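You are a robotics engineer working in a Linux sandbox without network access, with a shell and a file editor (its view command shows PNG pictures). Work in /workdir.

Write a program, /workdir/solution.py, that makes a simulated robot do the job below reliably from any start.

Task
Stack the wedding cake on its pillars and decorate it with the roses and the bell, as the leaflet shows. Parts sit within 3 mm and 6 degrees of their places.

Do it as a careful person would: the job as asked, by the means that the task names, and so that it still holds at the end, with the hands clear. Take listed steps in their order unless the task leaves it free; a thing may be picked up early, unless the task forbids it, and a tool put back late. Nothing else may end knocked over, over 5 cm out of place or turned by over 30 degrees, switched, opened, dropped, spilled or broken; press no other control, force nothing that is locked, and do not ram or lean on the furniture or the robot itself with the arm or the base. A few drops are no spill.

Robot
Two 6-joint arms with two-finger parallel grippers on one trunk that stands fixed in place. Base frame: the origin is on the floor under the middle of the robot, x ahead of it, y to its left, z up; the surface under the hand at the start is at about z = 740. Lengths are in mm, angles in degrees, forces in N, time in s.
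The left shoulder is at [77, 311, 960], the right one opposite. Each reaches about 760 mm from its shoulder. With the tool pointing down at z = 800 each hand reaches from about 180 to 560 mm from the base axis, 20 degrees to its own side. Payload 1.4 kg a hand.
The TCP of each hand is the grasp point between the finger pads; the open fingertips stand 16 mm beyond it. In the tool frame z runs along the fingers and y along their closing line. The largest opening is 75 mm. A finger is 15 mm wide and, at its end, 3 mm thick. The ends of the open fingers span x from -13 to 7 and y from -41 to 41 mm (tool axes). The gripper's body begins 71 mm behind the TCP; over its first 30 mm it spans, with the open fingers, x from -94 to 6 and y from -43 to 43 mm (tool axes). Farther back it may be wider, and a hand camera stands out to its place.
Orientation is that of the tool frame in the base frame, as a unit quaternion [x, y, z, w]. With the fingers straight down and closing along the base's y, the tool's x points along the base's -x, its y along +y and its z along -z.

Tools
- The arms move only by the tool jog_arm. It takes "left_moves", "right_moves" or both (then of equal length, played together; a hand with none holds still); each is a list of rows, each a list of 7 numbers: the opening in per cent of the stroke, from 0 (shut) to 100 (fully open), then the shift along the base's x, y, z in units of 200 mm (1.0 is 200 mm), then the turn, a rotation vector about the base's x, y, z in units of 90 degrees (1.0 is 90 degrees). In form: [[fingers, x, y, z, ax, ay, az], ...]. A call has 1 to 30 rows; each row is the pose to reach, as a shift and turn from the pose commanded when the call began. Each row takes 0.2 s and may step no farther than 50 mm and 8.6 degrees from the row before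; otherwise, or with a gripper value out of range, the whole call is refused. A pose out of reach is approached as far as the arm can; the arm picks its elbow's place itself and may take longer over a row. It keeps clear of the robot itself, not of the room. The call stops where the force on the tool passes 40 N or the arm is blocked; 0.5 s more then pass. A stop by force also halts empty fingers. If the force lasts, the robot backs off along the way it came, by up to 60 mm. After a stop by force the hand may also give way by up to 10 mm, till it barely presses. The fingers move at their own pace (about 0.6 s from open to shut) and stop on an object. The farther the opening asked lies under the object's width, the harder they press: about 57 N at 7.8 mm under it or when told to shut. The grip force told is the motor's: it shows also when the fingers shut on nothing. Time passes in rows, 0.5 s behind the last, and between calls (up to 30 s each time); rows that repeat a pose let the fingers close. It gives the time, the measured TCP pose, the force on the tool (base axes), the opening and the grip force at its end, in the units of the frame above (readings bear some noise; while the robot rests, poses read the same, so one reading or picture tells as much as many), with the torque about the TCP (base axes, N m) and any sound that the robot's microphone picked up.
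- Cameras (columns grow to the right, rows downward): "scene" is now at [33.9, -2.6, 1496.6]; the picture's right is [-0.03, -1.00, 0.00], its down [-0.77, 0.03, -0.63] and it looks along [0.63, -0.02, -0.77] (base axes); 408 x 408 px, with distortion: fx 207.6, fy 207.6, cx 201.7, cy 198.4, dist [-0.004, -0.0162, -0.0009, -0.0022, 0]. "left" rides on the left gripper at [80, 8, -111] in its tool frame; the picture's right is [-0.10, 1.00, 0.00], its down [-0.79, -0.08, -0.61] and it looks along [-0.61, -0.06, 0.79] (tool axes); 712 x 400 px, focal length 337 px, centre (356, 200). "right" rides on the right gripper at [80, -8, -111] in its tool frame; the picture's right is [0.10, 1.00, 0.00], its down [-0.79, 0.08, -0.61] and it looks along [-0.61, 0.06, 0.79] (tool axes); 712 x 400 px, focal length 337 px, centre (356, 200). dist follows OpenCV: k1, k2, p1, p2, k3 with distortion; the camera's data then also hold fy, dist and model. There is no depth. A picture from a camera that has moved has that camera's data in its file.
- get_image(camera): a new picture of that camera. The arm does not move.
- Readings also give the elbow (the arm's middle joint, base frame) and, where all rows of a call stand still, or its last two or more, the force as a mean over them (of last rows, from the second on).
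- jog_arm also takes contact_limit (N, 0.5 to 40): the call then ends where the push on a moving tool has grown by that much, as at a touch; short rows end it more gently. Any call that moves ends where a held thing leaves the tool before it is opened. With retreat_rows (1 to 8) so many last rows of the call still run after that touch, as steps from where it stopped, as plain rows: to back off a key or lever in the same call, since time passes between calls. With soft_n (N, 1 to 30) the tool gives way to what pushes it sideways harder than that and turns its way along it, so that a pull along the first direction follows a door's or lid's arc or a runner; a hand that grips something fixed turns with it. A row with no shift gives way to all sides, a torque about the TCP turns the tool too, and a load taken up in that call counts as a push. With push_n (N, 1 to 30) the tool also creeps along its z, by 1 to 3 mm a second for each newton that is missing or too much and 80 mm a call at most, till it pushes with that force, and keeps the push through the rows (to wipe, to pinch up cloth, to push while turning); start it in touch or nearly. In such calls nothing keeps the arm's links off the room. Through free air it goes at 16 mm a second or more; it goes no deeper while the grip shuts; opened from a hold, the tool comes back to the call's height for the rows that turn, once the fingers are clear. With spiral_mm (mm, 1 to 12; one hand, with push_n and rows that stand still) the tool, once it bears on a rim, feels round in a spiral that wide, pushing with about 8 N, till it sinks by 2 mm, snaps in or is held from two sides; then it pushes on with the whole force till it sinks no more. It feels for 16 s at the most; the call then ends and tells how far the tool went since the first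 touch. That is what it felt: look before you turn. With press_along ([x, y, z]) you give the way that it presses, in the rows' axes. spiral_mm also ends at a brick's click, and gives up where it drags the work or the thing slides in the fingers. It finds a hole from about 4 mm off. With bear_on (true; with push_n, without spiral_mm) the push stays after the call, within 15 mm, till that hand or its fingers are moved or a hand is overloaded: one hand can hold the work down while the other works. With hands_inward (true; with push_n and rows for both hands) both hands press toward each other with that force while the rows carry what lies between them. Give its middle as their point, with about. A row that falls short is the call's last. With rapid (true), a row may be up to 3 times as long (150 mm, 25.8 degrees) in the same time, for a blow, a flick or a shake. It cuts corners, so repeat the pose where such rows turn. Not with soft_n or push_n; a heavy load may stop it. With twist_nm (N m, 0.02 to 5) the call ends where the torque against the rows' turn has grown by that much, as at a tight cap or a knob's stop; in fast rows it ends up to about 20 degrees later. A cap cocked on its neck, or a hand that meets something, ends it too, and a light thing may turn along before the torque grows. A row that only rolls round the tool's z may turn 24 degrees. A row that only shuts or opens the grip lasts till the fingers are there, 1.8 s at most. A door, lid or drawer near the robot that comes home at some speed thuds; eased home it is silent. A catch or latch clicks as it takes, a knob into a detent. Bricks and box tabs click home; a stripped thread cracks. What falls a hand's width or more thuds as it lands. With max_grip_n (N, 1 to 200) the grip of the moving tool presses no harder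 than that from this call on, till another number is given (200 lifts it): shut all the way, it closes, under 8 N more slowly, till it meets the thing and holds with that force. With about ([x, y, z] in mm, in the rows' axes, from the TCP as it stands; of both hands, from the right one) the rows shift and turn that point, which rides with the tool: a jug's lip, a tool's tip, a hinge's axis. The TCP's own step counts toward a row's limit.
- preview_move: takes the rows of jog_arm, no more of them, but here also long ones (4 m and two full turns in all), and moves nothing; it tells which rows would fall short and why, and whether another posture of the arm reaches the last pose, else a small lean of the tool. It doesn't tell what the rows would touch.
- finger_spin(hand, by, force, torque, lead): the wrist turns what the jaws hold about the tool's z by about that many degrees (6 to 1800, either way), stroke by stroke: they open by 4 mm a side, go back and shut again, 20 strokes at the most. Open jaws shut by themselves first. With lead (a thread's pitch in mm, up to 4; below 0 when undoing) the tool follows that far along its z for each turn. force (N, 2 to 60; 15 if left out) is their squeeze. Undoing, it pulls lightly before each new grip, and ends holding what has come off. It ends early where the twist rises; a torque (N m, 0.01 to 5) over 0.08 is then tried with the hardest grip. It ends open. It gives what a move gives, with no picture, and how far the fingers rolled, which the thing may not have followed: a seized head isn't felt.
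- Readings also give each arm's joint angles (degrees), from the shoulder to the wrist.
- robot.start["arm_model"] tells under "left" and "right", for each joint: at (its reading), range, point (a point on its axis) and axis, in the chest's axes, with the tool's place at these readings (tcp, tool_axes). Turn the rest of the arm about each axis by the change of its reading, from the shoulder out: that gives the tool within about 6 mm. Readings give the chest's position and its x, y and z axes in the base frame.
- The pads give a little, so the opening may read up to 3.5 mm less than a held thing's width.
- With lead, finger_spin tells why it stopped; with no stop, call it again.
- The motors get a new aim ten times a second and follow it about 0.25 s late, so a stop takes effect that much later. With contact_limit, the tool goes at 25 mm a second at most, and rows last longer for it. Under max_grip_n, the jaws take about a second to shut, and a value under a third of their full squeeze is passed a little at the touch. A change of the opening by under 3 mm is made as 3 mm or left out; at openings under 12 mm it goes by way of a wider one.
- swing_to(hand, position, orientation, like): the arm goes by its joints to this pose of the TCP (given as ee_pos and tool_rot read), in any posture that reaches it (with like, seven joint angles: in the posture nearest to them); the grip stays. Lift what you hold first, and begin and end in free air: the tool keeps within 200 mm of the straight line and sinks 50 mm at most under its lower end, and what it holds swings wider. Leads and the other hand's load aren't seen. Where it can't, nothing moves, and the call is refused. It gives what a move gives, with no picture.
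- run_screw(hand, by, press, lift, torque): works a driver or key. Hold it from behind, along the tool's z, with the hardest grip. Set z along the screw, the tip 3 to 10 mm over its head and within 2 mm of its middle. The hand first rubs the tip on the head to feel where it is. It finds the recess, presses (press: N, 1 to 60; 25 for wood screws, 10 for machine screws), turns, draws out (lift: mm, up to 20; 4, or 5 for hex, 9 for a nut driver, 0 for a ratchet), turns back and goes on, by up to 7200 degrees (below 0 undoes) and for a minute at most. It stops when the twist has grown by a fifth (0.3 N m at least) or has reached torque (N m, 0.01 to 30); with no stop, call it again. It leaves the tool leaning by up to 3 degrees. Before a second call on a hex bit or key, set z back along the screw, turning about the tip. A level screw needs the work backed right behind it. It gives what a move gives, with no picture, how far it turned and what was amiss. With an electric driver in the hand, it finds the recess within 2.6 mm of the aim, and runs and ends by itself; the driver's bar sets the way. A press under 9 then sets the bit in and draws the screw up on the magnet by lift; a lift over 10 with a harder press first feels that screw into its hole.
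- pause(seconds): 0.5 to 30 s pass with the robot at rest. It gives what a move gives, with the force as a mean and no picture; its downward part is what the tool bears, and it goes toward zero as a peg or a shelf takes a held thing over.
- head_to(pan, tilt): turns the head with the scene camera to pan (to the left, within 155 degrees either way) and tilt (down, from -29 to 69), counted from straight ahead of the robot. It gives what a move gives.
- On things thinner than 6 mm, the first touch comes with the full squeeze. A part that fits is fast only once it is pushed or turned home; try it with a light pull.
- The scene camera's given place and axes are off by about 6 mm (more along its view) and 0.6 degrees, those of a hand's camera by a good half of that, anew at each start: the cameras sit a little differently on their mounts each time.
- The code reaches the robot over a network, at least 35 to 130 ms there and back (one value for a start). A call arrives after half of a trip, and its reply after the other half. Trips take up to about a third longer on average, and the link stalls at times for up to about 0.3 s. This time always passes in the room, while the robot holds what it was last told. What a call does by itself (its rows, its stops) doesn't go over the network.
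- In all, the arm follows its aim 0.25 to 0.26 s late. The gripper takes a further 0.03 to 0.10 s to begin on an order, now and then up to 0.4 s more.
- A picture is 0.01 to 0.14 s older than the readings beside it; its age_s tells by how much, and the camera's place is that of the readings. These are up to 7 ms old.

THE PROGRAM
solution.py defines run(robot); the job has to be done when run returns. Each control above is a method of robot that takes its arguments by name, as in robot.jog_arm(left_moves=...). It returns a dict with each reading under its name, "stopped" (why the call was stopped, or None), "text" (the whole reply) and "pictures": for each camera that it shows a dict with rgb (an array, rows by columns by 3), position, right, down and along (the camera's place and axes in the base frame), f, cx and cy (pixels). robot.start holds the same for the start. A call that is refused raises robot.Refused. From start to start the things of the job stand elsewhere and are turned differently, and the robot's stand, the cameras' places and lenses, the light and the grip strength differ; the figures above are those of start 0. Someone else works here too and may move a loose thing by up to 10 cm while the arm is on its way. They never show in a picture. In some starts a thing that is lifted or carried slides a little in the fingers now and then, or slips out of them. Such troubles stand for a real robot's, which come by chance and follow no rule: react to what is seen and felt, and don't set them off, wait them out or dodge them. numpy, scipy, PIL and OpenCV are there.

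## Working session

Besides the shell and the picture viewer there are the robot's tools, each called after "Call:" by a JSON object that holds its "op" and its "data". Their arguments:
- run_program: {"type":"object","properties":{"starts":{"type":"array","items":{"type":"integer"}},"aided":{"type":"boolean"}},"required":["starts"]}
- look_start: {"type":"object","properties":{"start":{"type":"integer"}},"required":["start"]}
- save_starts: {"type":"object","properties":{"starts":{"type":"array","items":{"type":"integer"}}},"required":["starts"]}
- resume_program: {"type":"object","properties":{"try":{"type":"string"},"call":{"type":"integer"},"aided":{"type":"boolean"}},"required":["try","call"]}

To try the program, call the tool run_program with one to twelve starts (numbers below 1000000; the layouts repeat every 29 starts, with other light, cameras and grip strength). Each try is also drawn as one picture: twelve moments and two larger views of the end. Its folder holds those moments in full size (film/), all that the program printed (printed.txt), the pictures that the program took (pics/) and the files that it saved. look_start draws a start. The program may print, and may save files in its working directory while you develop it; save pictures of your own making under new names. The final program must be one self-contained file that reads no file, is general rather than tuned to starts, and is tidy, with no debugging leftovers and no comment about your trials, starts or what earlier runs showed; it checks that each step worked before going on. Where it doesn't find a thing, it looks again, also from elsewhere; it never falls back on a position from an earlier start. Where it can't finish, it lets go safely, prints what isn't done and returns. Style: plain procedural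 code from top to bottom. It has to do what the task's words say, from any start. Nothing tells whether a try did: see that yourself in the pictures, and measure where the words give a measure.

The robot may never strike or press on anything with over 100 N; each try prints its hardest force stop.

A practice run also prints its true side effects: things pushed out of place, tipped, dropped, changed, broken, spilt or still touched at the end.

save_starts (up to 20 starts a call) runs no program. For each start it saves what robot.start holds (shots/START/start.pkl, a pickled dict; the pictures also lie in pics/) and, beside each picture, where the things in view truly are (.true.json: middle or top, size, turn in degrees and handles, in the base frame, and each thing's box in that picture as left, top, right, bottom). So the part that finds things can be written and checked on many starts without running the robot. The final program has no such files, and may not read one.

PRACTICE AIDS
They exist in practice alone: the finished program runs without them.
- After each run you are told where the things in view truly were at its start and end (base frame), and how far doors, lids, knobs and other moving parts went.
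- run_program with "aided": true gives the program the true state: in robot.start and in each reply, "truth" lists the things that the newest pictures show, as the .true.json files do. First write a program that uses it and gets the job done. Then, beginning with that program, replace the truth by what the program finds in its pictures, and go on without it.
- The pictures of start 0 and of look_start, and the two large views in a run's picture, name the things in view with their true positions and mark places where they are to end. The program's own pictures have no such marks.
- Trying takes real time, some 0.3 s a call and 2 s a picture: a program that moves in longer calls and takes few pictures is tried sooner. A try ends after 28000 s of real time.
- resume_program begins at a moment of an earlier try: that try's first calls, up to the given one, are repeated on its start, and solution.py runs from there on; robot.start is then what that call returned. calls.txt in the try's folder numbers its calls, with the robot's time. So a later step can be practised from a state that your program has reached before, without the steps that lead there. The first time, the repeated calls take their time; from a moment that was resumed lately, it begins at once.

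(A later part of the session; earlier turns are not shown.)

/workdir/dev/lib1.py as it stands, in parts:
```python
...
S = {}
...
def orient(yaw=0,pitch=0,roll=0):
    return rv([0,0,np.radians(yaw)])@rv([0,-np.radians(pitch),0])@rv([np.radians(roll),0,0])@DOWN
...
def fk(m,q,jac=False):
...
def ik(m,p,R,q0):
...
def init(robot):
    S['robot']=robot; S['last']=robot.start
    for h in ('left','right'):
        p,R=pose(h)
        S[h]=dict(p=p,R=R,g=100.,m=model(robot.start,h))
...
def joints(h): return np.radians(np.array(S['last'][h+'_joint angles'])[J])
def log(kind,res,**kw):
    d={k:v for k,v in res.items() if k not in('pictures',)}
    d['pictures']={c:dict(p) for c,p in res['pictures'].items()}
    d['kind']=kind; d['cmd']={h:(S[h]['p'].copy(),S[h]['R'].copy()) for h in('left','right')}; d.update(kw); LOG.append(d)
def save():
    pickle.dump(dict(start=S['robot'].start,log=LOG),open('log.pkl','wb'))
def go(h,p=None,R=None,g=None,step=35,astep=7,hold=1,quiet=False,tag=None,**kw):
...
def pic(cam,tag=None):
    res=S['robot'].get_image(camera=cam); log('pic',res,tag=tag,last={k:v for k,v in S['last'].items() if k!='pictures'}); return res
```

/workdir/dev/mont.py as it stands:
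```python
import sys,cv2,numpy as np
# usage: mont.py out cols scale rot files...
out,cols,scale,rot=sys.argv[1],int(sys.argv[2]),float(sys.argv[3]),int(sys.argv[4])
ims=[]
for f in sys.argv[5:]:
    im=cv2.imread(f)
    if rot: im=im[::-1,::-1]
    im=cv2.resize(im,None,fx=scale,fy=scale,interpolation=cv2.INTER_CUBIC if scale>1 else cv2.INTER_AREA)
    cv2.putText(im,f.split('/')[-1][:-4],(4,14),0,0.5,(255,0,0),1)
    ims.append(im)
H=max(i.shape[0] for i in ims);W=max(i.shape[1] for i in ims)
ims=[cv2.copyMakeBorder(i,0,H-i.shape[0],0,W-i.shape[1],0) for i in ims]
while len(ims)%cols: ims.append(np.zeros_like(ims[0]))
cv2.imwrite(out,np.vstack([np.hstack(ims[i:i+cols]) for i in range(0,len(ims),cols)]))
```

Call:
{"op": "run_program", "data": {"starts": [1,2,3,4,5,6,7,8,29,30]}}

```text
start 1: the program ran to its end; ended at 5 s after 5 calls; force stops 0; side effects: none; picture: runs/004_start1/film.png
truly, at the start (base frame, mm): bottom tier middle [429.0, -33.0, 778.0], turned -94.0 degrees; middle tier middle [351.0, 221.0, 773.0], turned -116.0 degrees; top tier middle [338.0, -293.0, 768.0], turned -72.0 degrees; bell topper middle [502.0, -408.0, 778.0], turned -75.0 degrees; tall pillar middle [618.0, 303.0, 793.0], turned -98.0 degrees; short pillar middle [564.0, 310.0, 788.0], turned -98.0 degrees; tall pillar middle [611.0, 251.0, 793.0], turned -98.0 degrees; short pillar middle [557.0, 259.0, 788.0], turned -98.0 degrees; tall pillar middle [604.0, 200.0, 793.0], turned -98.0 degrees; short pillar middle [551.0, 207.0, 788.0], turned -98.0 degrees; tall pillar middle [597.0, 148.0, 793.0], turned -98.0 degrees; short pillar middle [544.0, 156.0, 788.0], turned -98.0 degrees; rose pick middle [528.0, -277.0, 770.0], turned -75.0 degrees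; rose pick middle [486.0, -350.0, 770.0], turned -75.0 degrees; rose pick middle [455.0, -234.0, 770.0], turned -75.0 degrees; rose pick middle [544.0, -335.0, 770.0], turned -75.0 degrees
truly, at the end (base frame, mm): bottom tier middle [429.0, -33.0, 778.0], turned -94.0 degrees; middle tier middle [351.0, 221.0, 773.0], turned -116.0 degrees; top tier middle [338.0, -293.0, 768.0], turned -72.0 degrees; bell topper middle [502.0, -408.0, 778.0], turned -75.0 degrees; tall pillar middle [618.0, 303.0, 793.0], turned -98.0 degrees; short pillar middle [564.0, 310.0, 788.0], turned -98.0 degrees; tall pillar middle [611.0, 251.0, 793.0], turned -98.0 degrees; short pillar middle [557.0, 259.0, 788.0], turned -98.0 degrees; tall pillar middle [604.0, 200.0, 793.0], turned -98.0 degrees; short pillar middle [551.0, 207.0, 788.0], turned -98.0 degrees; tall pillar middle [597.0, 148.0, 793.0], turned -98.0 degrees; short pillar middle [544.0, 156.0, 788.0], turned -98.0 degrees; rose pick middle [528.0, -277.0, 770.0], turned -75.0 degrees; rose pick middle [486.0, -350.0, 770.0], turned -75.0 degrees; rose pick middle [455.0, -234.0, 770.0], turned -75.0 degrees; rose pick middle [544.0, -335.0, 770.0], turned -75.0 degrees
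right cmd [ 400. -300. 1000.] err [-1.1 -0.9 -0.6] rot err [0.43 0.42 0.19] F [-1.2, -1.1, -1.5] w 75.1 J [-0.4, 6.1, 0.0, 93.5, 60.8, 89.4, -0.5] t 2.1
right cmd [ 520. -200.  940.] err [-1.8 -1.   0.4] rot err [0.07 0.2  0.14] F [-3.4, -1.0, -1.4] w 75.1 J [13.9, 22.5, 0.0, 90.5, 32.9, 97.7, 11.4] t 3.9
dict_keys(['stopped', 'text', 'taken', 'pictures'])
right cmd [ 570. -200.  980.] err [-0.1 -0.2 -1.7] rot err [-0.05  0.59 -0.15] F [2.1, -0.1, 0.9] w 75.1 J [14.0, 19.2, 0.0, 97.1, 10.2, 101.5, 8.3] t 5.3

start 2: the program ran to its end; ended at 5 s after 5 calls; force stops 0; side effects: none; picture: runs/004_start2/film.png
truly, at the start (base frame, mm): bottom tier middle [386.0, -53.0, 778.0], turned -96.0 degrees; middle tier middle [417.0, 221.0, 773.0], turned -66.0 degrees; top tier middle [300.0, -270.0, 768.0], turned -53.0 degrees; bell topper middle [466.0, -411.0, 778.0], turned -91.0 degrees; tall pillar middle [631.0, 276.0, 793.0], turned -88.0 degrees; short pillar middle [577.0, 274.0, 788.0], turned -88.0 degrees; tall pillar middle [632.0, 224.0, 793.0], turned -88.0 degrees; short pillar middle [578.0, 222.0, 788.0], turned -88.0 degrees; tall pillar middle [633.0, 172.0, 793.0], turned -88.0 degrees; short pillar middle [579.0, 170.0, 788.0], turned -88.0 degrees; tall pillar middle [635.0, 120.0, 793.0], turned -88.0 degrees; short pillar middle [581.0, 118.0, 788.0], turned -88.0 degrees; rose pick middle [468.0, -351.0, 770.0], turned -91.0 degrees; rose pick middle [528.0, -352.0, 770.0], turned -91.0 degrees; rose pick middle [530.0, -232.0, 770.0], turned -91.0 degrees; rose pick middle [469.0, -291.0, 770.0], turned -91.0 degrees
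truly, at the end (base frame, mm): bottom tier middle [386.0, -53.0, 778.0], turned -96.0 degrees; middle tier middle [417.0, 221.0, 773.0], turned -66.0 degrees; top tier middle [300.0, -270.0, 768.0], turned -53.0 degrees; bell topper middle [466.0, -411.0, 778.0], turned -91.0 degrees; tall pillar middle [631.0, 276.0, 793.0], turned -88.0 degrees; short pillar middle [577.0, 274.0, 788.0], turned -88.0 degrees; tall pillar middle [632.0, 224.0, 793.0], turned -88.0 degrees; short pillar middle [578.0, 222.0, 788.0], turned -88.0 degrees; tall pillar middle [633.0, 172.0, 793.0], turned -88.0 degrees; short pillar middle [579.0, 170.0, 788.0], turned -88.0 degrees; tall pillar middle [635.0, 120.0, 793.0], turned -88.0 degrees; short pillar middle [581.0, 118.0, 788.0], turned -88.0 degrees; rose pick middle [529.0, -292.0, 770.0], turned -91.0 degrees; rose pick middle [468.0, -351.0, 770.0], turned -91.0 degrees; rose pick middle [470.0, -231.0, 770.0], turned -91.0 degrees; rose pick middle [528.0, -352.0, 770.0], turned -91.0 degrees
right cmd [ 400. -300. 1000.] err [-0.2  1.6 -1.1] rot err [-0.39  0.55 -0.42] F [1.6, 0.4, 0.3] w 74.9 J [0.5, 6.5, 0.0, 93.3, 60.8, 90.7, 0.7] t 2.0
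right cmd [ 520. -200.  940.] err [-2.8  1.1 -0.4] rot err [-0.18  0.34  0.18] F [-1.8, -2.0, -0.4] w 74.9 J [14.3, 22.5, 0.0, 90.6, 33.1, 98.1, 11.6] t 3.8
dict_keys(['stopped', 'text', 'taken', 'pictures'])
right cmd [ 570. -200.  980.] err [ 0.7  1.7 -1.7] rot err [0.36 0.38 0.06] F [2.8, -0.2, 0.1] w 74.9 J [14.1, 19.3, 0.0, 97.1, 9.8, 101.3, 8.5] t 5.3

start 3: the program ran to its end; ended at 5 s after 5 calls; force stops 0; side effects: none; picture: runs/004_start3/film.png
truly, at the start (base frame, mm): bottom tier middle [409.0, -49.0, 778.0], turned -83.0 degrees; middle tier middle [334.0, 208.0, 773.0], turned -83.0 degrees; top tier middle [331.0, -278.0, 768.0], turned -78.0 degrees; bell topper middle [463.0, -401.0, 778.0], turned -110.0 degrees; tall pillar middle [559.0, 290.0, 793.0], turned -97.0 degrees; short pillar middle [506.0, 296.0, 788.0], turned -97.0 degrees; tall pillar middle [552.0, 238.0, 793.0], turned -97.0 degrees; short pillar middle [499.0, 245.0, 788.0], turned -97.0 degrees; tall pillar middle [546.0, 186.0, 793.0], turned -97.0 degrees; short pillar middle [492.0, 193.0, 788.0], turned -97.0 degrees; tall pillar middle [539.0, 135.0, 793.0], turned -97.0 degrees; short pillar middle [486.0, 142.0, 788.0], turned -97.0 degrees; rose pick middle [484.0, -345.0, 770.0], turned -110.0 degrees; rose pick middle [540.0, -365.0, 770.0], turned -110.0 degrees; rose pick middle [505.0, -288.0, 770.0], turned -110.0 degrees; rose rack middle [522.0, -327.0, 755.0], turned -110.0 degrees
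truly, at the end (base frame, mm): bottom tier middle [409.0, -49.0, 778.0], turned -83.0 degrees; middle tier middle [334.0, 208.0, 773.0], turned -83.0 degrees; top tier middle [331.0, -278.0, 768.0], turned -78.0 degrees; bell topper middle [463.0, -401.0, 778.0], turned -110.0 degrees; tall pillar middle [559.0, 290.0, 793.0], turned -97.0 degrees; short pillar middle [506.0, 296.0, 788.0], turned -97.0 degrees; tall pillar middle [552.0, 238.0, 793.0], turned -97.0 degrees; short pillar middle [499.0, 245.0, 788.0], turned -97.0 degrees; tall pillar middle [546.0, 186.0, 793.0], turned -97.0 degrees; short pillar middle [492.0, 193.0, 788.0], turned -97.0 degrees; tall pillar middle [539.0, 135.0, 793.0], turned -97.0 degrees; short pillar middle [486.0, 142.0, 788.0], turned -97.0 degrees; rose pick middle [484.0, -345.0, 770.0], turned -110.0 degrees; rose pick middle [525.0, -232.0, 770.0], turned -110.0 degrees; rose pick middle [540.0, -365.0, 770.0], turned -110.0 degrees; rose pick middle [582.0, -253.0, 770.0], turned -110.0 degrees
right cmd [ 400. -300. 1000.] err [-2.4  0.4 -2.2] rot err [-0.34  0.66 -0.06] F [-0.6, 0.0, -1.6] w 75.1 J [0.3, 6.1, 0.0, 93.8, 60.8, 90.4, 0.1] t 2.0
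right cmd [ 520. -200.  940.] err [-1.8  0.2  0.8] rot err [ 0.14  0.09 -0.07] F [-6.1, -3.5, -1.8] w 75.1 J [14.1, 22.5, 0.0, 90.5, 32.9, 97.9, 11.7] t 3.8
dict_keys(['stopped', 'text', 'taken', 'pictures'])
right cmd [ 570. -200.  980.] err [ 0.7 -2.4 -2.6] rot err [ 0.11  0.49 -0.2 ] F [9.8, 3.5, 1.2] w 75.1 J [13.8, 19.3, 0.0, 97.2, 9.8, 101.4, 8.3] t 5.2

start 4: the program ran to its end; ended at 5 s after 5 calls; force stops 0; side effects: none; picture: runs/004_start4/film.png
truly, at the start (base frame, mm): bottom tier middle [469.0, -54.0, 778.0], turned -102.0 degrees; middle tier middle [364.0, 216.0, 773.0], turned -78.0 degrees; top tier middle [339.0, -287.0, 768.0], turned -91.0 degrees; bell topper middle [474.0, -428.0, 778.0], turned -81.0 degrees; tall pillar middle [575.0, 303.0, 793.0], turned -53.0 degrees; short pillar middle [532.0, 270.0, 788.0], turned -53.0 degrees; tall pillar middle [606.0, 262.0, 793.0], turned -53.0 degrees; short pillar middle [563.0, 229.0, 788.0], turned -53.0 degrees; tall pillar middle [637.0, 220.0, 793.0], turned -53.0 degrees; short pillar middle [594.0, 188.0, 788.0], turned -53.0 degrees; tall pillar middle [669.0, 179.0, 793.0], turned -53.0 degrees; short pillar middle [626.0, 146.0, 788.0], turned -53.0 degrees; rose pick middle [515.0, -300.0, 770.0], turned -81.0 degrees; rose pick middle [465.0, -369.0, 770.0], turned -81.0 degrees; rose pick middle [447.0, -250.0, 770.0], turned -81.0 degrees; rose pick middle [524.0, -360.0, 770.0], turned -81.0 degrees
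truly, at the end (base frame, mm): bottom tier middle [469.0, -54.0, 778.0], turned -102.0 degrees; middle tier middle [364.0, 216.0, 773.0], turned -78.0 degrees; top tier middle [339.0, -287.0, 768.0], turned -91.0 degrees; bell topper middle [474.0, -428.0, 778.0], turned -81.0 degrees; tall pillar middle [575.0, 303.0, 793.0], turned -53.0 degrees; short pillar middle [532.0, 270.0, 788.0], turned -53.0 degrees; tall pillar middle [606.0, 262.0, 793.0], turned -53.0 degrees; short pillar middle [563.0, 229.0, 788.0], turned -53.0 degrees; tall pillar middle [637.0, 220.0, 793.0], turned -53.0 degrees; short pillar middle [594.0, 188.0, 788.0], turned -53.0 degrees; tall pillar middle [669.0, 179.0, 793.0], turned -53.0 degrees; short pillar middle [626.0, 146.0, 788.0], turned -53.0 degrees; rose pick middle [515.0, -300.0, 770.0], turned -81.0 degrees; rose pick middle [465.0, -369.0, 770.0], turned -81.0 degrees; rose pick middle [447.0, -250.0, 770.0], turned -81.0 degrees; rose pick middle [524.0, -360.0, 770.0], turned -81.0 degrees
right cmd [ 400. -300. 1000.] err [-0.6 -1.7 -0.1] rot err [-0.23  0.42 -0.04] F [2.4, -0.2, 0.5] w 75.0 J [-0.2, 6.2, 0.0, 93.4, 60.8, 90.2, -0.2] t 2.0
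right cmd [ 520. -200.  940.] err [-0.2 -3.6  2.8] rot err [-0.21  0.2   0.29] F [-1.7, -1.6, 0.6] w 75.0 J [13.5, 22.7, 0.0, 89.7, 33.6, 97.6, 10.9] t 3.7
dict_keys(['stopped', 'text', 'taken', 'pictures'])
right cmd [ 570. -200.  980.] err [ 0.4 -2.  -1. ] rot err [ 0.46  0.38 -0.15] F [2.6, 0.3, -0.3] w 75.0 J [13.7, 19.0, 0.0, 97.3, 9.8, 101.0, 8.4] t 5.2

start 5: the program ran to its end; ended at 6 s after 5 calls; force stops 0; side effects: none; picture: runs/004_start5/film.png
truly, at the start (base frame, mm): bottom tier middle [386.0, -51.0, 778.0], turned -79.0 degrees; middle tier middle [430.0, 194.0, 773.0], turned -81.0 degrees; top tier middle [307.0, -264.0, 768.0], turned -79.0 degrees; bell topper middle [484.0, -436.0, 778.0], turned -90.0 degrees; tall pillar middle [629.0, 247.0, 793.0], turned -77.0 degrees; short pillar middle [576.0, 235.0, 788.0], turned -77.0 degrees; tall pillar middle [641.0, 197.0, 793.0], turned -77.0 degrees; short pillar middle [588.0, 184.0, 788.0], turned -77.0 degrees; tall pillar middle [653.0, 146.0, 793.0], turned -77.0 degrees; short pillar middle [600.0, 134.0, 788.0], turned -77.0 degrees; tall pillar middle [664.0, 95.0, 793.0], turned -77.0 degrees; short pillar middle [612.0, 83.0, 788.0], turned -77.0 degrees; rose pick middle [545.0, -316.0, 770.0], turned -90.0 degrees; rose pick middle [484.0, -376.0, 770.0], turned -90.0 degrees; rose pick middle [485.0, -256.0, 770.0], turned -90.0 degrees; rose pick middle [544.0, -376.0, 770.0], turned -90.0 degrees
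truly, at the end (base frame, mm): bottom tier middle [386.0, -51.0, 778.0], turned -79.0 degrees; middle tier middle [430.0, 194.0, 773.0], turned -81.0 degrees; top tier middle [307.0, -264.0, 768.0], turned -79.0 degrees; bell topper middle [484.0, -436.0, 778.0], turned -90.0 degrees; tall pillar middle [629.0, 247.0, 793.0], turned -77.0 degrees; short pillar middle [576.0, 235.0, 788.0], turned -77.0 degrees; tall pillar middle [641.0, 197.0, 793.0], turned -77.0 degrees; short pillar middle [588.0, 184.0, 788.0], turned -77.0 degrees; tall pillar middle [653.0, 146.0, 793.0], turned -77.0 degrees; short pillar middle [600.0, 134.0, 788.0], turned -77.0 degrees; tall pillar middle [664.0, 95.0, 793.0], turned -77.0 degrees; short pillar middle [612.0, 83.0, 788.0], turned -77.0 degrees; rose pick middle [545.0, -316.0, 770.0], turned -90.0 degrees; rose pick middle [484.0, -376.0, 770.0], turned -90.0 degrees; rose pick middle [485.0, -256.0, 770.0], turned -90.0 degrees; rose pick middle [544.0, -376.0, 770.0], turned -90.0 degrees
right cmd [ 400. -300. 1000.] err [-1.2  0.9  0.4] rot err [0.41 0.3  0.31] F [2.5, -1.0, 1.4] w 75.0 J [-0.1, 6.0, 0.0, 93.5, 60.8, 89.5, -0.2] t 2.2
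right cmd [ 520. -200.  940.] err [-1.  -1.3  0.8] rot err [-0.03  0.2   0.47] F [-4.0, -0.7, -0.6] w 75.0 J [13.8, 22.7, 0.0, 90.2, 33.1, 97.7, 11.0] t 4.0
dict_keys(['stopped', 'text', 'taken', 'pictures'])
right cmd [ 570. -200.  980.] err [-0.2 -0.7 -1.5] rot err [ 0.05  0.74 -0.1 ] F [-1.8, -0.8, -1.4] w 75.0 J [13.9, 19.2, 0.0, 96.8, 10.5, 101.3, 8.4] t 5.4

start 6: the program ran to its end; ended at 5 s after 5 calls; force stops 0; side effects: none; picture: runs/004_start6/film.png
truly, at the start (base frame, mm): bottom tier middle [387.0, -44.0, 778.0], turned -98.0 degrees; middle tier middle [428.0, 225.0, 773.0], turned -65.0 degrees; top tier middle [348.0, -274.0, 768.0], turned -73.0 degrees; bell topper middle [469.0, -437.0, 778.0], turned -96.0 degrees; tall pillar middle [620.0, 266.0, 793.0], turned -63.0 degrees; short pillar middle [571.0, 242.0, 788.0], turned -63.0 degrees; tall pillar middle [643.0, 220.0, 793.0], turned -63.0 degrees; short pillar middle [595.0, 196.0, 788.0], turned -63.0 degrees; tall pillar middle [666.0, 173.0, 793.0], turned -63.0 degrees; short pillar middle [618.0, 149.0, 788.0], turned -63.0 degrees; tall pillar middle [690.0, 127.0, 793.0], turned -63.0 degrees; short pillar middle [641.0, 103.0, 788.0], turned -63.0 degrees; rose pick middle [475.0, -377.0, 770.0], turned -96.0 degrees; rose pick middle [535.0, -384.0, 770.0], turned -96.0 degrees; rose pick middle [482.0, -318.0, 770.0], turned -96.0 degrees; rose rack middle [509.0, -351.0, 755.0], turned -96.0 degrees
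truly, at the end (base frame, mm): bottom tier middle [387.0, -44.0, 778.0], turned -98.0 degrees; middle tier middle [428.0, 225.0, 773.0], turned -65.0 degrees; top tier middle [348.0, -274.0, 768.0], turned -73.0 degrees; bell topper middle [469.0, -437.0, 778.0], turned -96.0 degrees; tall pillar middle [620.0, 266.0, 793.0], turned -63.0 degrees; short pillar middle [571.0, 242.0, 788.0], turned -63.0 degrees; tall pillar middle [643.0, 220.0, 793.0], turned -63.0 degrees; short pillar middle [595.0, 196.0, 788.0], turned -63.0 degrees; tall pillar middle [666.0, 173.0, 793.0], turned -63.0 degrees; short pillar middle [618.0, 149.0, 788.0], turned -63.0 degrees; tall pillar middle [690.0, 127.0, 793.0], turned -63.0 degrees; short pillar middle [641.0, 103.0, 788.0], turned -63.0 degrees; rose pick middle [542.0, -325.0, 770.0], turned -96.0 degrees; rose pick middle [475.0, -377.0, 770.0], turned -96.0 degrees; rose pick middle [489.0, -258.0, 770.0], turned -96.0 degrees; rose pick middle [535.0, -384.0, 770.0], turned -96.0 degrees
right cmd [ 400. -300. 1000.] err [-2.4  0.3 -0.8] rot err [-0.13  0.55  0.09] F [1.4, 0.8, -0.1] w 74.9 J [0.2, 5.9, 0.0, 93.8, 60.8, 90.2, 0.1] t 2.0
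right cmd [ 520. -200.  940.] err [-2.3 -0.9  1.1] rot err [0.18 0.31 0.18] F [-2.7, -0.9, -0.9] w 74.9 J [13.8, 22.4, 0.0, 90.4, 33.2, 97.6, 11.4] t 3.7
dict_keys(['stopped', 'text', 'taken', 'pictures'])
right cmd [ 570. -200.  980.] err [-0.1 -0.9 -2.2] rot err [ 0.11  0.49 -0.2 ] F [1.9, 1.0, 0.0] w 74.9 J [13.9, 19.2, 0.0, 97.3, 9.9, 101.4, 8.4] t 5.1

start 7: the program ran to its end; ended at 5 s after 5 calls; force stops 0; side effects: none; picture: runs/004_start7/film.png
truly, at the start (base frame, mm): bottom tier middle [416.0, -47.0, 778.0], turned -84.0 degrees; middle tier middle [335.0, 222.0, 773.0], turned -100.0 degrees; top tier middle [339.0, -253.0, 768.0], turned -117.0 degrees; bell topper middle [471.0, -425.0, 778.0], turned -89.0 degrees; tall pillar middle [577.0, 278.0, 793.0], turned -97.0 degrees; short pillar middle [523.0, 285.0, 788.0], turned -97.0 degrees; tall pillar middle [571.0, 226.0, 793.0], turned -97.0 degrees; short pillar middle [517.0, 233.0, 788.0], turned -97.0 degrees; tall pillar middle [564.0, 175.0, 793.0], turned -97.0 degrees; short pillar middle [511.0, 181.0, 788.0], turned -97.0 degrees; tall pillar middle [558.0, 123.0, 793.0], turned -97.0 degrees; short pillar middle [504.0, 130.0, 788.0], turned -97.0 degrees; rose pick middle [529.0, -305.0, 770.0], turned -89.0 degrees; rose pick middle [470.0, -365.0, 770.0], turned -89.0 degrees; rose pick middle [469.0, -245.0, 770.0], turned -89.0 degrees; rose pick middle [530.0, -365.0, 770.0], turned -89.0 degrees
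truly, at the end (base frame, mm): bottom tier middle [416.0, -47.0, 778.0], turned -84.0 degrees; middle tier middle [335.0, 222.0, 773.0], turned -100.0 degrees; top tier middle [339.0, -253.0, 768.0], turned -117.0 degrees; bell topper middle [471.0, -425.0, 778.0], turned -89.0 degrees; tall pillar middle [577.0, 278.0, 793.0], turned -97.0 degrees; short pillar middle [523.0, 285.0, 788.0], turned -97.0 degrees; tall pillar middle [571.0, 226.0, 793.0], turned -97.0 degrees; short pillar middle [517.0, 233.0, 788.0], turned -97.0 degrees; tall pillar middle [564.0, 175.0, 793.0], turned -97.0 degrees; short pillar middle [511.0, 181.0, 788.0], turned -97.0 degrees; tall pillar middle [558.0, 123.0, 793.0], turned -97.0 degrees; short pillar middle [504.0, 130.0, 788.0], turned -97.0 degrees; rose pick middle [529.0, -305.0, 770.0], turned -89.0 degrees; rose pick middle [470.0, -365.0, 770.0], turned -89.0 degrees; rose pick middle [469.0, -245.0, 770.0], turned -89.0 degrees; rose pick middle [530.0, -365.0, 770.0], turned -89.0 degrees
right cmd [ 400. -300. 1000.] err [ 0.7 -0.9 -1. ] rot err [-0.32  0.3  -0.17] F [0.7, 0.1, 1.6] w 75.0 J [0.0, 6.5, 0.0, 93.3, 60.6, 90.2, -0.1] t 2.0
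right cmd [ 520. -200.  940.] err [-2.7 -2.   0.6] rot err [0.   0.45 0.  ] F [-3.5, -1.5, -0.8] w 75.0 J [13.8, 22.5, 0.0, 90.4, 33.3, 97.8, 11.4] t 3.7
dict_keys(['stopped', 'text', 'taken', 'pictures'])
right cmd [ 570. -200.  980.] err [ 0.4 -1.  -2.9] rot err [ 0.21  0.49 -0.15] F [6.7, 1.7, 1.7] w 75.0 J [13.9, 19.2, 0.0, 97.4, 9.7, 101.3, 8.4] t 5.1

start 8: the program ran to its end; ended at 6 s after 5 calls; force stops 0; side effects: none; picture: runs/004_start8/film.png
truly, at the start (base frame, mm): bottom tier middle [432.0, -62.0, 778.0], turned -93.0 degrees; middle tier middle [344.0, 213.0, 773.0], turned -120.0 degrees; top tier middle [322.0, -265.0, 768.0], turned -113.0 degrees; bell topper middle [446.0, -430.0, 778.0], turned -108.0 degrees; tall pillar middle [537.0, 286.0, 793.0], turned -81.0 degrees; short pillar middle [484.0, 278.0, 788.0], turned -81.0 degrees; tall pillar middle [545.0, 235.0, 793.0], turned -81.0 degrees; short pillar middle [492.0, 226.0, 788.0], turned -81.0 degrees; tall pillar middle [553.0, 183.0, 793.0], turned -81.0 degrees; short pillar middle [500.0, 175.0, 788.0], turned -81.0 degrees; tall pillar middle [561.0, 132.0, 793.0], turned -81.0 degrees; short pillar middle [508.0, 124.0, 788.0], turned -81.0 degrees; rose pick middle [464.0, -372.0, 770.0], turned -108.0 degrees; rose pick middle [500.0, -258.0, 770.0], turned -108.0 degrees; rose pick middle [521.0, -391.0, 770.0], turned -108.0 degrees; rose pick middle [482.0, -315.0, 770.0], turned -108.0 degrees
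truly, at the end (base frame, mm): bottom tier middle [432.0, -62.0, 778.0], turned -93.0 degrees; middle tier middle [344.0, 213.0, 773.0], turned -120.0 degrees; top tier middle [322.0, -265.0, 768.0], turned -113.0 degrees; bell topper middle [446.0, -430.0, 778.0], turned -108.0 degrees; tall pillar middle [537.0, 286.0, 793.0], turned -81.0 degrees; short pillar middle [484.0, 278.0, 788.0], turned -81.0 degrees; tall pillar middle [545.0, 235.0, 793.0], turned -81.0 degrees; short pillar middle [492.0, 226.0, 788.0], turned -81.0 degrees; tall pillar middle [553.0, 183.0, 793.0], turned -81.0 degrees; short pillar middle [500.0, 175.0, 788.0], turned -81.0 degrees; tall pillar middle [561.0, 132.0, 793.0], turned -81.0 degrees; short pillar middle [508.0, 124.0, 788.0], turned -81.0 degrees; rose pick middle [539.0, -333.0, 770.0], turned -108.0 degrees; rose pick middle [464.0, -372.0, 770.0], turned -108.0 degrees; rose pick middle [500.0, -258.0, 770.0], turned -108.0 degrees; rose pick middle [521.0, -391.0, 770.0], turned -108.0 degrees
right cmd [ 400. -300. 1000.] err [-2.9 -0.7 -2.3] rot err [-0.32  0.66 -0.17] F [0.0, -0.5, -0.3] w 75.0 J [0.0, 6.0, 0.0, 94.0, 60.7, 90.3, 0.1] t 2.0
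right cmd [ 520. -200.  940.] err [-1.5 -0.4  0.1] rot err [-0.03  0.34  0.11] F [-0.7, -0.2, -0.8] w 75.0 J [14.0, 22.7, 0.0, 90.2, 33.1, 97.9, 11.5] t 3.8
dict_keys(['stopped', 'text', 'taken', 'pictures'])
right cmd [ 570. -200.  980.] err [-0.1  0.9 -1.6] rot err [0.2  0.38 0.11] F [9.8, 2.1, 1.6] w 75.0 J [14.1, 19.1, 0.0, 97.2, 9.9, 101.3, 8.4] t 5.4

start 29: the program ran to its end; ended at 6 s after 5 calls; force stops 0; side effects: none; picture: runs/004_start29/film.png
truly, at the start (base frame, mm): bottom tier middle [407.0, -27.0, 778.0], turned -91.0 degrees; middle tier middle [357.0, 212.0, 773.0], turned -93.0 degrees; top tier middle [365.0, -219.0, 768.0], turned -110.0 degrees; bell topper middle [486.0, -406.0, 778.0], turned -105.0 degrees; tall pillar middle [593.0, 307.0, 793.0], turned -83.0 degrees; short pillar middle [539.0, 300.0, 788.0], turned -83.0 degrees; tall pillar middle [599.0, 255.0, 793.0], turned -83.0 degrees; short pillar middle [546.0, 248.0, 788.0], turned -83.0 degrees; tall pillar middle [606.0, 204.0, 793.0], turned -83.0 degrees; short pillar middle [552.0, 197.0, 788.0], turned -83.0 degrees; tall pillar middle [612.0, 152.0, 793.0], turned -83.0 degrees; short pillar middle [559.0, 145.0, 788.0], turned -83.0 degrees; rose pick middle [575.0, -306.0, 770.0], turned -105.0 degrees; rose pick middle [502.0, -348.0, 770.0], turned -105.0 degrees; rose pick middle [533.0, -232.0, 770.0], turned -105.0 degrees; rose pick middle [560.0, -364.0, 770.0], turned -105.0 degrees
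truly, at the end (base frame, mm): bottom tier middle [407.0, -27.0, 778.0], turned -91.0 degrees; middle tier middle [357.0, 212.0, 773.0], turned -93.0 degrees; top tier middle [365.0, -219.0, 768.0], turned -110.0 degrees; bell topper middle [486.0, -406.0, 778.0], turned -105.0 degrees; tall pillar middle [593.0, 307.0, 793.0], turned -83.0 degrees; short pillar middle [539.0, 300.0, 788.0], turned -83.0 degrees; tall pillar middle [599.0, 255.0, 793.0], turned -83.0 degrees; short pillar middle [546.0, 248.0, 788.0], turned -83.0 degrees; tall pillar middle [606.0, 204.0, 793.0], turned -83.0 degrees; short pillar middle [552.0, 197.0, 788.0], turned -83.0 degrees; tall pillar middle [612.0, 152.0, 793.0], turned -83.0 degrees; short pillar middle [559.0, 145.0, 788.0], turned -83.0 degrees; rose pick middle [575.0, -306.0, 770.0], turned -105.0 degrees; rose pick middle [502.0, -348.0, 770.0], turned -105.0 degrees; rose pick middle [533.0, -232.0, 770.0], turned -105.0 degrees; rose pick middle [560.0, -364.0, 770.0], turned -105.0 degrees
right cmd [ 400. -300. 1000.] err [-5.6 -0.5 -0.2] rot err [0.32 0.55 0.17] F [-2.2, -0.3, -0.8] w 74.9 J [-0.3, 5.3, 0.0, 94.4, 60.9, 89.6, -0.4] t 2.2
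right cmd [ 520. -200.  940.] err [-2.3 -0.1  0.2] rot err [0.22 0.31 0.07] F [-1.8, -0.6, -0.5] w 74.9 J [13.9, 22.5, 0.0, 90.5, 33.0, 97.7, 11.6] t 4.0
dict_keys(['stopped', 'text', 'taken', 'pictures'])
right cmd [ 570. -200.  980.] err [ 0.9  1.4 -2. ] rot err [0.3  0.23 0.16] F [2.3, 0.1, 0.6] w 74.9 J [14.1, 19.2, 0.0, 97.3, 9.6, 101.3, 8.4] t 5.5

start 30: the program ran to its end; ended at 6 s after 5 calls; force stops 0; side effects: none; picture: runs/004_start30/film.png
truly, at the start (base frame, mm): bottom tier middle [429.0, -33.0, 778.0], turned -94.0 degrees; middle tier middle [352.0, 221.0, 773.0], turned -116.0 degrees; top tier middle [338.0, -293.0, 768.0], turned -72.0 degrees; bell topper middle [501.0, -408.0, 778.0], turned -75.0 degrees; tall pillar middle [618.0, 303.0, 793.0], turned -98.0 degrees; short pillar middle [565.0, 310.0, 788.0], turned -98.0 degrees; tall pillar middle [611.0, 251.0, 793.0], turned -98.0 degrees; short pillar middle [558.0, 258.0, 788.0], turned -98.0 degrees; tall pillar middle [604.0, 200.0, 793.0], turned -98.0 degrees; short pillar middle [551.0, 207.0, 788.0], turned -98.0 degrees; tall pillar middle [597.0, 148.0, 793.0], turned -98.0 degrees; short pillar middle [544.0, 155.0, 788.0], turned -98.0 degrees; rose pick middle [528.0, -277.0, 770.0], turned -75.0 degrees; rose pick middle [486.0, -350.0, 770.0], turned -75.0 degrees; rose pick middle [455.0, -235.0, 770.0], turned -75.0 degrees; rose pick middle [544.0, -335.0, 770.0], turned -75.0 degrees
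truly, at the end (base frame, mm): bottom tier middle [429.0, -33.0, 778.0], turned -94.0 degrees; middle tier middle [352.0, 221.0, 773.0], turned -116.0 degrees; top tier middle [338.0, -293.0, 768.0], turned -72.0 degrees; bell topper middle [501.0, -408.0, 778.0], turned -75.0 degrees; tall pillar middle [618.0, 303.0, 793.0], turned -98.0 degrees; short pillar middle [565.0, 310.0, 788.0], turned -98.0 degrees; tall pillar middle [611.0, 251.0, 793.0], turned -98.0 degrees; short pillar middle [558.0, 258.0, 788.0], turned -98.0 degrees; tall pillar middle [604.0, 200.0, 793.0], turned -98.0 degrees; short pillar middle [551.0, 207.0, 788.0], turned -98.0 degrees; tall pillar middle [597.0, 148.0, 793.0], turned -98.0 degrees; short pillar middle [544.0, 155.0, 788.0], turned -98.0 degrees; rose pick middle [528.0, -277.0, 770.0], turned -75.0 degrees; rose pick middle [486.0, -350.0, 770.0], turned -75.0 degrees; rose pick middle [455.0, -235.0, 770.0], turned -75.0 degrees; rose pick middle [544.0, -335.0, 770.0], turned -75.0 degrees
right cmd [ 400. -300. 1000.] err [-2.   0.6 -0.2] rot err [0.19 0.66 0.27] F [-3.0, -0.8, -0.6] w 75.0 J [0.0, 6.1, 0.0, 93.4, 61.1, 89.7, -0.2] t 2.2
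right cmd [ 520. -200.  940.] err [-1.7 -1.8 -0.2] rot err [0.01 0.2  0.36] F [-2.2, -0.7, -0.6] w 75.0 J [13.8, 22.6, 0.0, 90.6, 32.9, 97.7, 11.2] t 4.0
dict_keys(['stopped', 'text', 'taken', 'pictures'])
right cmd [ 570. -200.  980.] err [ 0.3 -0.3 -3.1] rot err [0.26 0.74 0.  ] F [-4.8, -2.1, -1.9] w 75.0 J [13.9, 19.4, 0.0, 97.1, 10.1, 101.1, 8.4] t 5.6
```

```bash
cd /workdir && ls runs/004_start1 runs/004_start1/pics; python3 dev/mont.py tmp/m.png 3 0.75 1 $(for s in 1 2 3 4 5 6 7 8 29 30; do ls runs/004_start$s/pics/*right.png | sed -n 2p; done)
```

```text
runs/004_start1:
calls.txt
film
film.png
log.pkl
pics
printed.txt
solution.py

runs/004_start1/pics:
000_left.json
000_left.png
000_right.json
000_right.png
000_scene.json
000_scene.png
003_right.json
003_right.png
006_right.json
006_right.png
```

View /workdir/tmp/m.png

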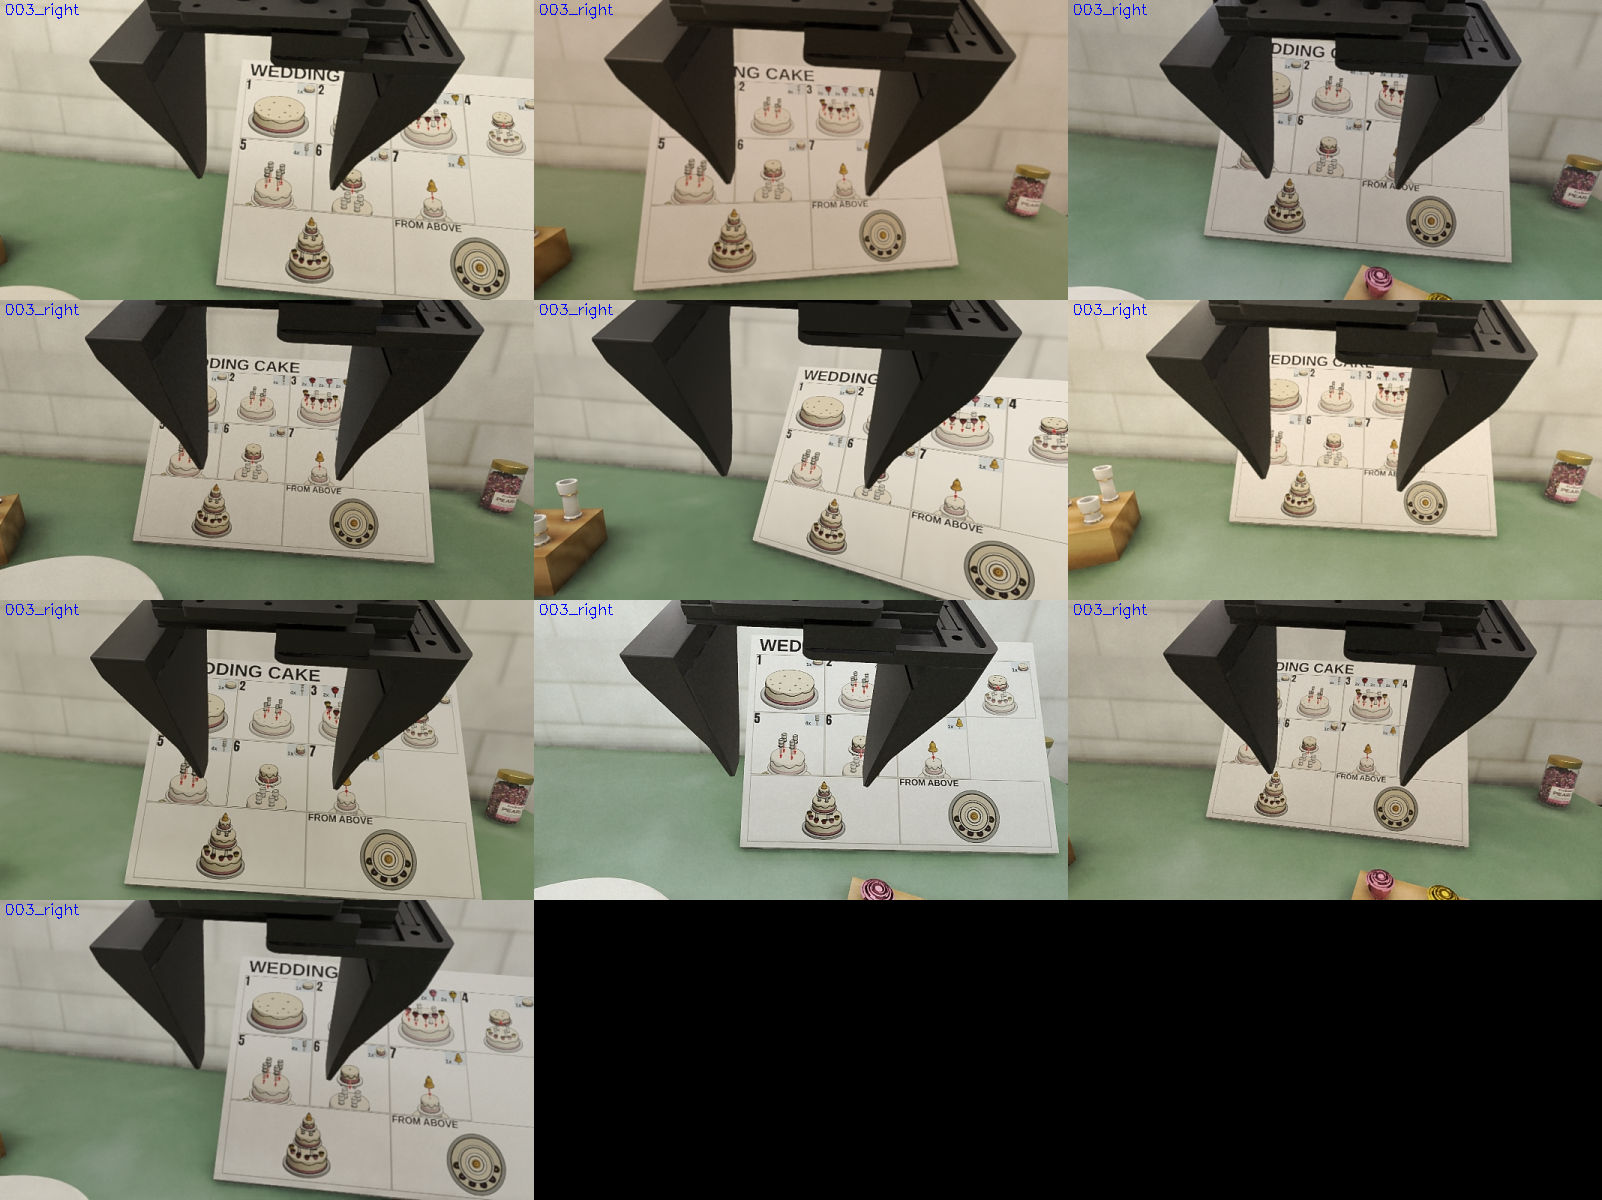

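```bash
cd /workdir && python3 -c "
import cv2,numpy as np
pos={1:(310,255),2:(733,245),3:(1285,212),4:(211,517),5:(826,530),6:(1297,497),7:(219,850),8:(824,815),29:(1270,800),30:(305,1150)}
ims=[]
for k,(s,(x,y)) in enumerate(pos.items()):
    im=cv2.imread(f'runs/004_start{s}/pics/003_right.png')[::-1,::-1]
    x=int((x-534*(k%3))/.75); y=int((y-300*(k//3))/.75)
    im=cv2.copyMakeBorder(im,0,50,0,0,0)
    ims.append(cv2.resize(im[y-25:y+30,x-35:x+35],None,fx=4.5,fy=4.5,interpolation=cv2.INTER_CUBIC))
cv2.imwrite('tmp/m.png',np.vstack([np.hstack(ims[:5]),np.hstack(ims[5:])]))
import pickle
for s in list(range(6)):
    d=pickle.load(open(f'shots/{s}/start.pkl','rb'))
    from scipy.spatial.transform import Rotation as Rot
    for h in('left','right'):
        p=d['pictures'][h];R=Rot.from_quat(d[h+'_tool_rot']).as_matrix()
        print(s,h,(R.T@(p['position']-d[h+'_ee_pos'])).round(1),(R.T@p['along']).round(3),(R.T@p['right']).round(3),p['f'],p['cx'],p['cy'],p.get('dist'))
"
```

```text
0 left [  79.9    8.9 -110.9] [-0.608 -0.06   0.791] [-0.099  0.995 -0.   ] 336.7 356.0 200.0 None
0 right [  80.5   -7.4 -111.3] [-0.609  0.06   0.791] [ 0.098  0.995 -0.001] 336.7 356.0 200.0 None
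1 left [  80.8    8.2 -110.7] [-0.61  -0.061  0.79 ] [-0.098  0.995  0.001] 336.7 356.0 200.0 None
1 right [  80.4   -8.1 -111.4] [-0.609  0.06   0.791] [0.099 0.995 0.   ] 336.7 356.0 200.0 None
2 left [  81.3    7.8 -110.8] [-0.611 -0.059  0.79 ] [-0.098  0.995 -0.001] 336.7 356.0 200.0 None
2 right [  81.1   -7.7 -110.8] [-0.61   0.059  0.79 ] [0.098 0.995 0.002] 336.7 356.0 200.0 None
3 left [  80.5    8.2 -110.7] [-0.61  -0.058  0.79 ] [-0.096  0.995 -0.001] 336.7 356.0 200.0 None
3 right [  80.6   -7.9 -111.1] [-0.61   0.061  0.79 ] [ 0.098  0.995 -0.001] 336.7 356.0 200.0 None
4 left [  79.5    8.4 -110.7] [-0.609 -0.058  0.791] [-0.097  0.995 -0.001] 336.7 356.0 200.0 None
4 right [  80.5   -7.4 -111.2] [-0.611  0.06   0.789] [ 0.096  0.995 -0.001] 336.7 356.0 200.0 None
5 left [  80.8    7.2 -110.9] [-0.61 -0.06  0.79] [-0.097  0.995  0.   ] 336.7 356.0 200.0 None
5 right [  80.4   -8.1 -111.4] [-0.609  0.06   0.791] [ 0.098  0.995 -0.   ] 336.7 356.0 200.0 None
```

View /workdir/tmp/m.png

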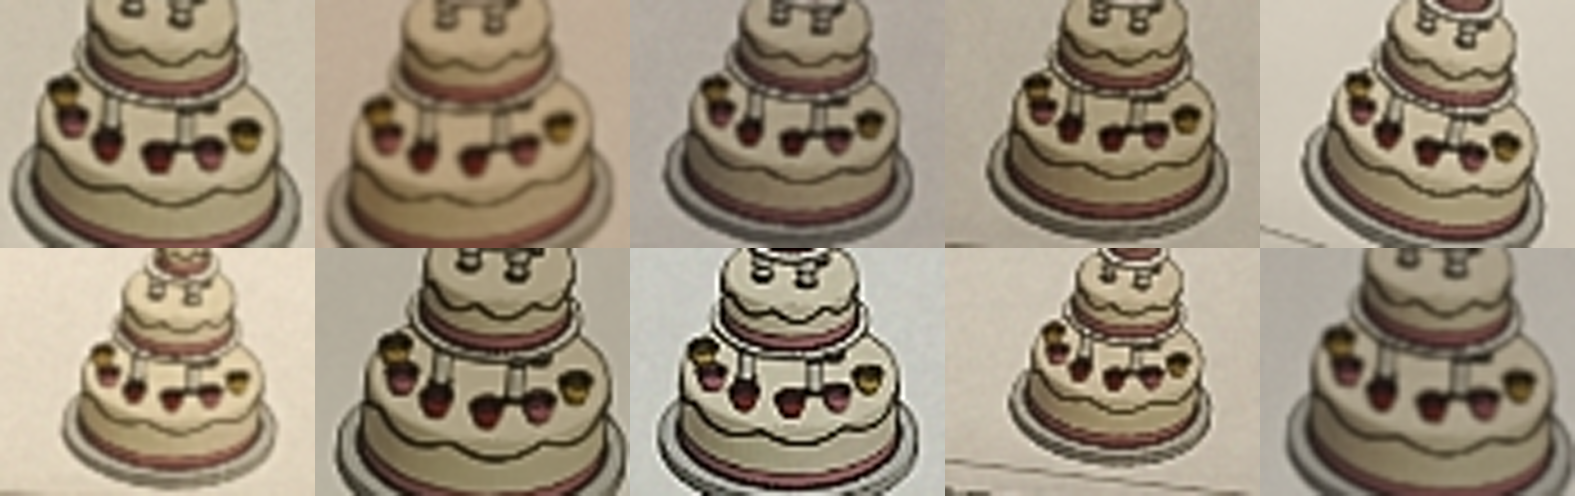

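```bash
cd /workdir && cat dev/lib1.py > solution.py; cat >> solution.py <<'EOF'
def ramp(h):
    c=S[h]; q0,_=ik(c['m'],c['p'],c['R'],joints(h))
    seq=list(np.arange(0,1.51,.15))+list(np.arange(1.35,-1.51,-.15))+list(np.arange(-1.35,0.01,.15))+[1.5,0,-1.5,0,.8,0,-.8,0,3,0,-3,0]
    sg=np.array([1,1,-1,1,1,1])
    for a in seq:
        p,R=fk(c['m'],q0+np.radians(a)*sg)
        go(h,p,R,quiet=True,tag='ramp')
    r=S['robot'].pause(seconds=3); S['last']=r; log('go',r,hand=h,tag='ramp')
def run(robot):
    init(robot)
    go('right',[400,-200,980],orient(0,10),quiet=True)
    go('right',[400,-60,930],orient(0,10),quiet=True)
    ramp('right')
    for h,s in(('right',-1),('left',1)):
        if h=='left':
            go('left',[400,200,980],orient(0,10),quiet=True)
            go('left',[400,20,930],orient(0,10),quiet=True)
            ramp('left')
        for (x,y,z,yaw,pit,roll) in [(340,0,930,0,0,0),(340,0,930,0,-10,0),(400,0,930,0,20,0),(360,0,880,0,0,0),(400,0,870,0,10,0),(440,0,900,0,15,0),(400,30,900,30,10,0),(400,50,900,60,10,0),(400,40,900,60,30,0),(400,30,900,90,10,0),(400,0,900,-30,10,0),(400,0,900,0,10,20),(400,0,900,0,10,-20),(450,0,950,0,40,0),(400,0,1000,0,25,0),(400,40,1000,45,25,0),(340,0,930,0,0,0)]:
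            if go(h,[x,-27+s*y,z],orient(-s*yaw,pit,roll),quiet=True,hold=2) is not None: pic(h,'cal')
        go(h,[300,s*400,980],orient(0,0),quiet=True)
    save()
EOF
```

```text
(no output)
```

Call:
{"op": "run_program", "data": {"starts": [0,29]}}

```text
start 0: the program ran to its end; ended at 206 s after 176 calls; force stops 0; side effects: none; picture: runs/005_start0/film.png
truly, at the start (base frame, mm): bottom tier middle [407.0, -27.0, 778.0], turned -91.0 degrees; middle tier middle [357.0, 212.0, 773.0], turned -93.0 degrees; top tier middle [365.0, -219.0, 768.0], turned -110.0 degrees; bell topper middle [486.0, -406.0, 778.0], turned -105.0 degrees; tall pillar middle [593.0, 307.0, 793.0], turned -83.0 degrees; short pillar middle [539.0, 300.0, 788.0], turned -83.0 degrees; tall pillar middle [599.0, 255.0, 793.0], turned -83.0 degrees; short pillar middle [546.0, 248.0, 788.0], turned -83.0 degrees; tall pillar middle [606.0, 204.0, 793.0], turned -83.0 degrees; short pillar middle [552.0, 197.0, 788.0], turned -83.0 degrees; tall pillar middle [612.0, 152.0, 793.0], turned -83.0 degrees; short pillar middle [559.0, 145.0, 788.0], turned -83.0 degrees; rose pick middle [575.0, -306.0, 770.0], turned -105.0 degrees; rose pick middle [502.0, -348.0, 770.0], turned -105.0 degrees; rose pick middle [533.0, -232.0, 770.0], turned -105.0 degrees; rose pick middle [560.0, -364.0, 770.0], turned -105.0 degrees
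truly, at the end (base frame, mm): bottom tier middle [407.0, -27.0, 778.0], turned -91.0 degrees; middle tier middle [357.0, 212.0, 773.0], turned -93.0 degrees; top tier middle [365.0, -219.0, 768.0], turned -110.0 degrees; bell topper middle [486.0, -406.0, 778.0], turned -105.0 degrees; tall pillar middle [593.0, 307.0, 793.0], turned -83.0 degrees; short pillar middle [539.0, 300.0, 788.0], turned -83.0 degrees; tall pillar middle [599.0, 255.0, 793.0], turned -83.0 degrees; short pillar middle [546.0, 248.0, 788.0], turned -83.0 degrees; tall pillar middle [606.0, 204.0, 793.0], turned -83.0 degrees; short pillar middle [552.0, 197.0, 788.0], turned -83.0 degrees; tall pillar middle [612.0, 152.0, 793.0], turned -83.0 degrees; short pillar middle [559.0, 145.0, 788.0], turned -83.0 degrees; rose pick middle [575.0, -306.0, 770.0], turned -105.0 degrees; rose pick middle [502.0, -348.0, 770.0], turned -105.0 degrees; rose pick middle [533.0, -232.0, 770.0], turned -105.0 degrees; rose pick middle [560.0, -364.0, 770.0], turned -105.0 degrees
UNREACHABLE right [400. -27. 900.] [ 43.  58.  37.  88. 111.  46.] 20.22721375755083
UNREACHABLE left [340. -27. 930.] [43. 61. 25. 88. 83. 42.] 72.21260167854314
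UNREACHABLE left [400. -27. 900.] [ 47.  74.   6.  88. 111.  50.] 63.08392444098856

start 29: the program ran to its end; ended at 194 s after 176 calls; force stops 0; side effects: none; picture: runs/005_start29/film.png
truly, at the start (base frame, mm): bottom tier middle [407.0, -27.0, 778.0], turned -91.0 degrees; middle tier middle [357.0, 212.0, 773.0], turned -93.0 degrees; top tier middle [365.0, -219.0, 768.0], turned -110.0 degrees; bell topper middle [486.0, -406.0, 778.0], turned -105.0 degrees; tall pillar middle [593.0, 307.0, 793.0], turned -83.0 degrees; short pillar middle [539.0, 300.0, 788.0], turned -83.0 degrees; tall pillar middle [599.0, 255.0, 793.0], turned -83.0 degrees; short pillar middle [546.0, 248.0, 788.0], turned -83.0 degrees; tall pillar middle [606.0, 204.0, 793.0], turned -83.0 degrees; short pillar middle [552.0, 197.0, 788.0], turned -83.0 degrees; tall pillar middle [612.0, 152.0, 793.0], turned -83.0 degrees; short pillar middle [559.0, 145.0, 788.0], turned -83.0 degrees; rose pick middle [575.0, -306.0, 770.0], turned -105.0 degrees; rose pick middle [502.0, -348.0, 770.0], turned -105.0 degrees; rose pick middle [533.0, -232.0, 770.0], turned -105.0 degrees; rose pick middle [560.0, -364.0, 770.0], turned -105.0 degrees
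truly, at the end (base frame, mm): bottom tier middle [407.0, -27.0, 778.0], turned -91.0 degrees; middle tier middle [357.0, 212.0, 773.0], turned -93.0 degrees; top tier middle [365.0, -219.0, 768.0], turned -110.0 degrees; bell topper middle [486.0, -406.0, 778.0], turned -105.0 degrees; tall pillar middle [593.0, 307.0, 793.0], turned -83.0 degrees; short pillar middle [539.0, 300.0, 788.0], turned -83.0 degrees; tall pillar middle [599.0, 255.0, 793.0], turned -83.0 degrees; short pillar middle [546.0, 248.0, 788.0], turned -83.0 degrees; tall pillar middle [606.0, 204.0, 793.0], turned -83.0 degrees; short pillar middle [552.0, 197.0, 788.0], turned -83.0 degrees; tall pillar middle [612.0, 152.0, 793.0], turned -83.0 degrees; short pillar middle [559.0, 145.0, 788.0], turned -83.0 degrees; rose pick middle [575.0, -306.0, 770.0], turned -105.0 degrees; rose pick middle [502.0, -348.0, 770.0], turned -105.0 degrees; rose pick middle [533.0, -232.0, 770.0], turned -105.0 degrees; rose pick middle [560.0, -364.0, 770.0], turned -105.0 degrees
UNREACHABLE right [400. -27. 900.] [ 43.  58.  37.  88. 111.  46.] 20.245634781324778
UNREACHABLE left [340. -27. 930.] [43. 61. 26. 88. 83. 42.] 70.76616678790681
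UNREACHABLE left [400. -27. 900.] [ 47.  74.   6.  88. 111.  50.] 62.93981645551617
```

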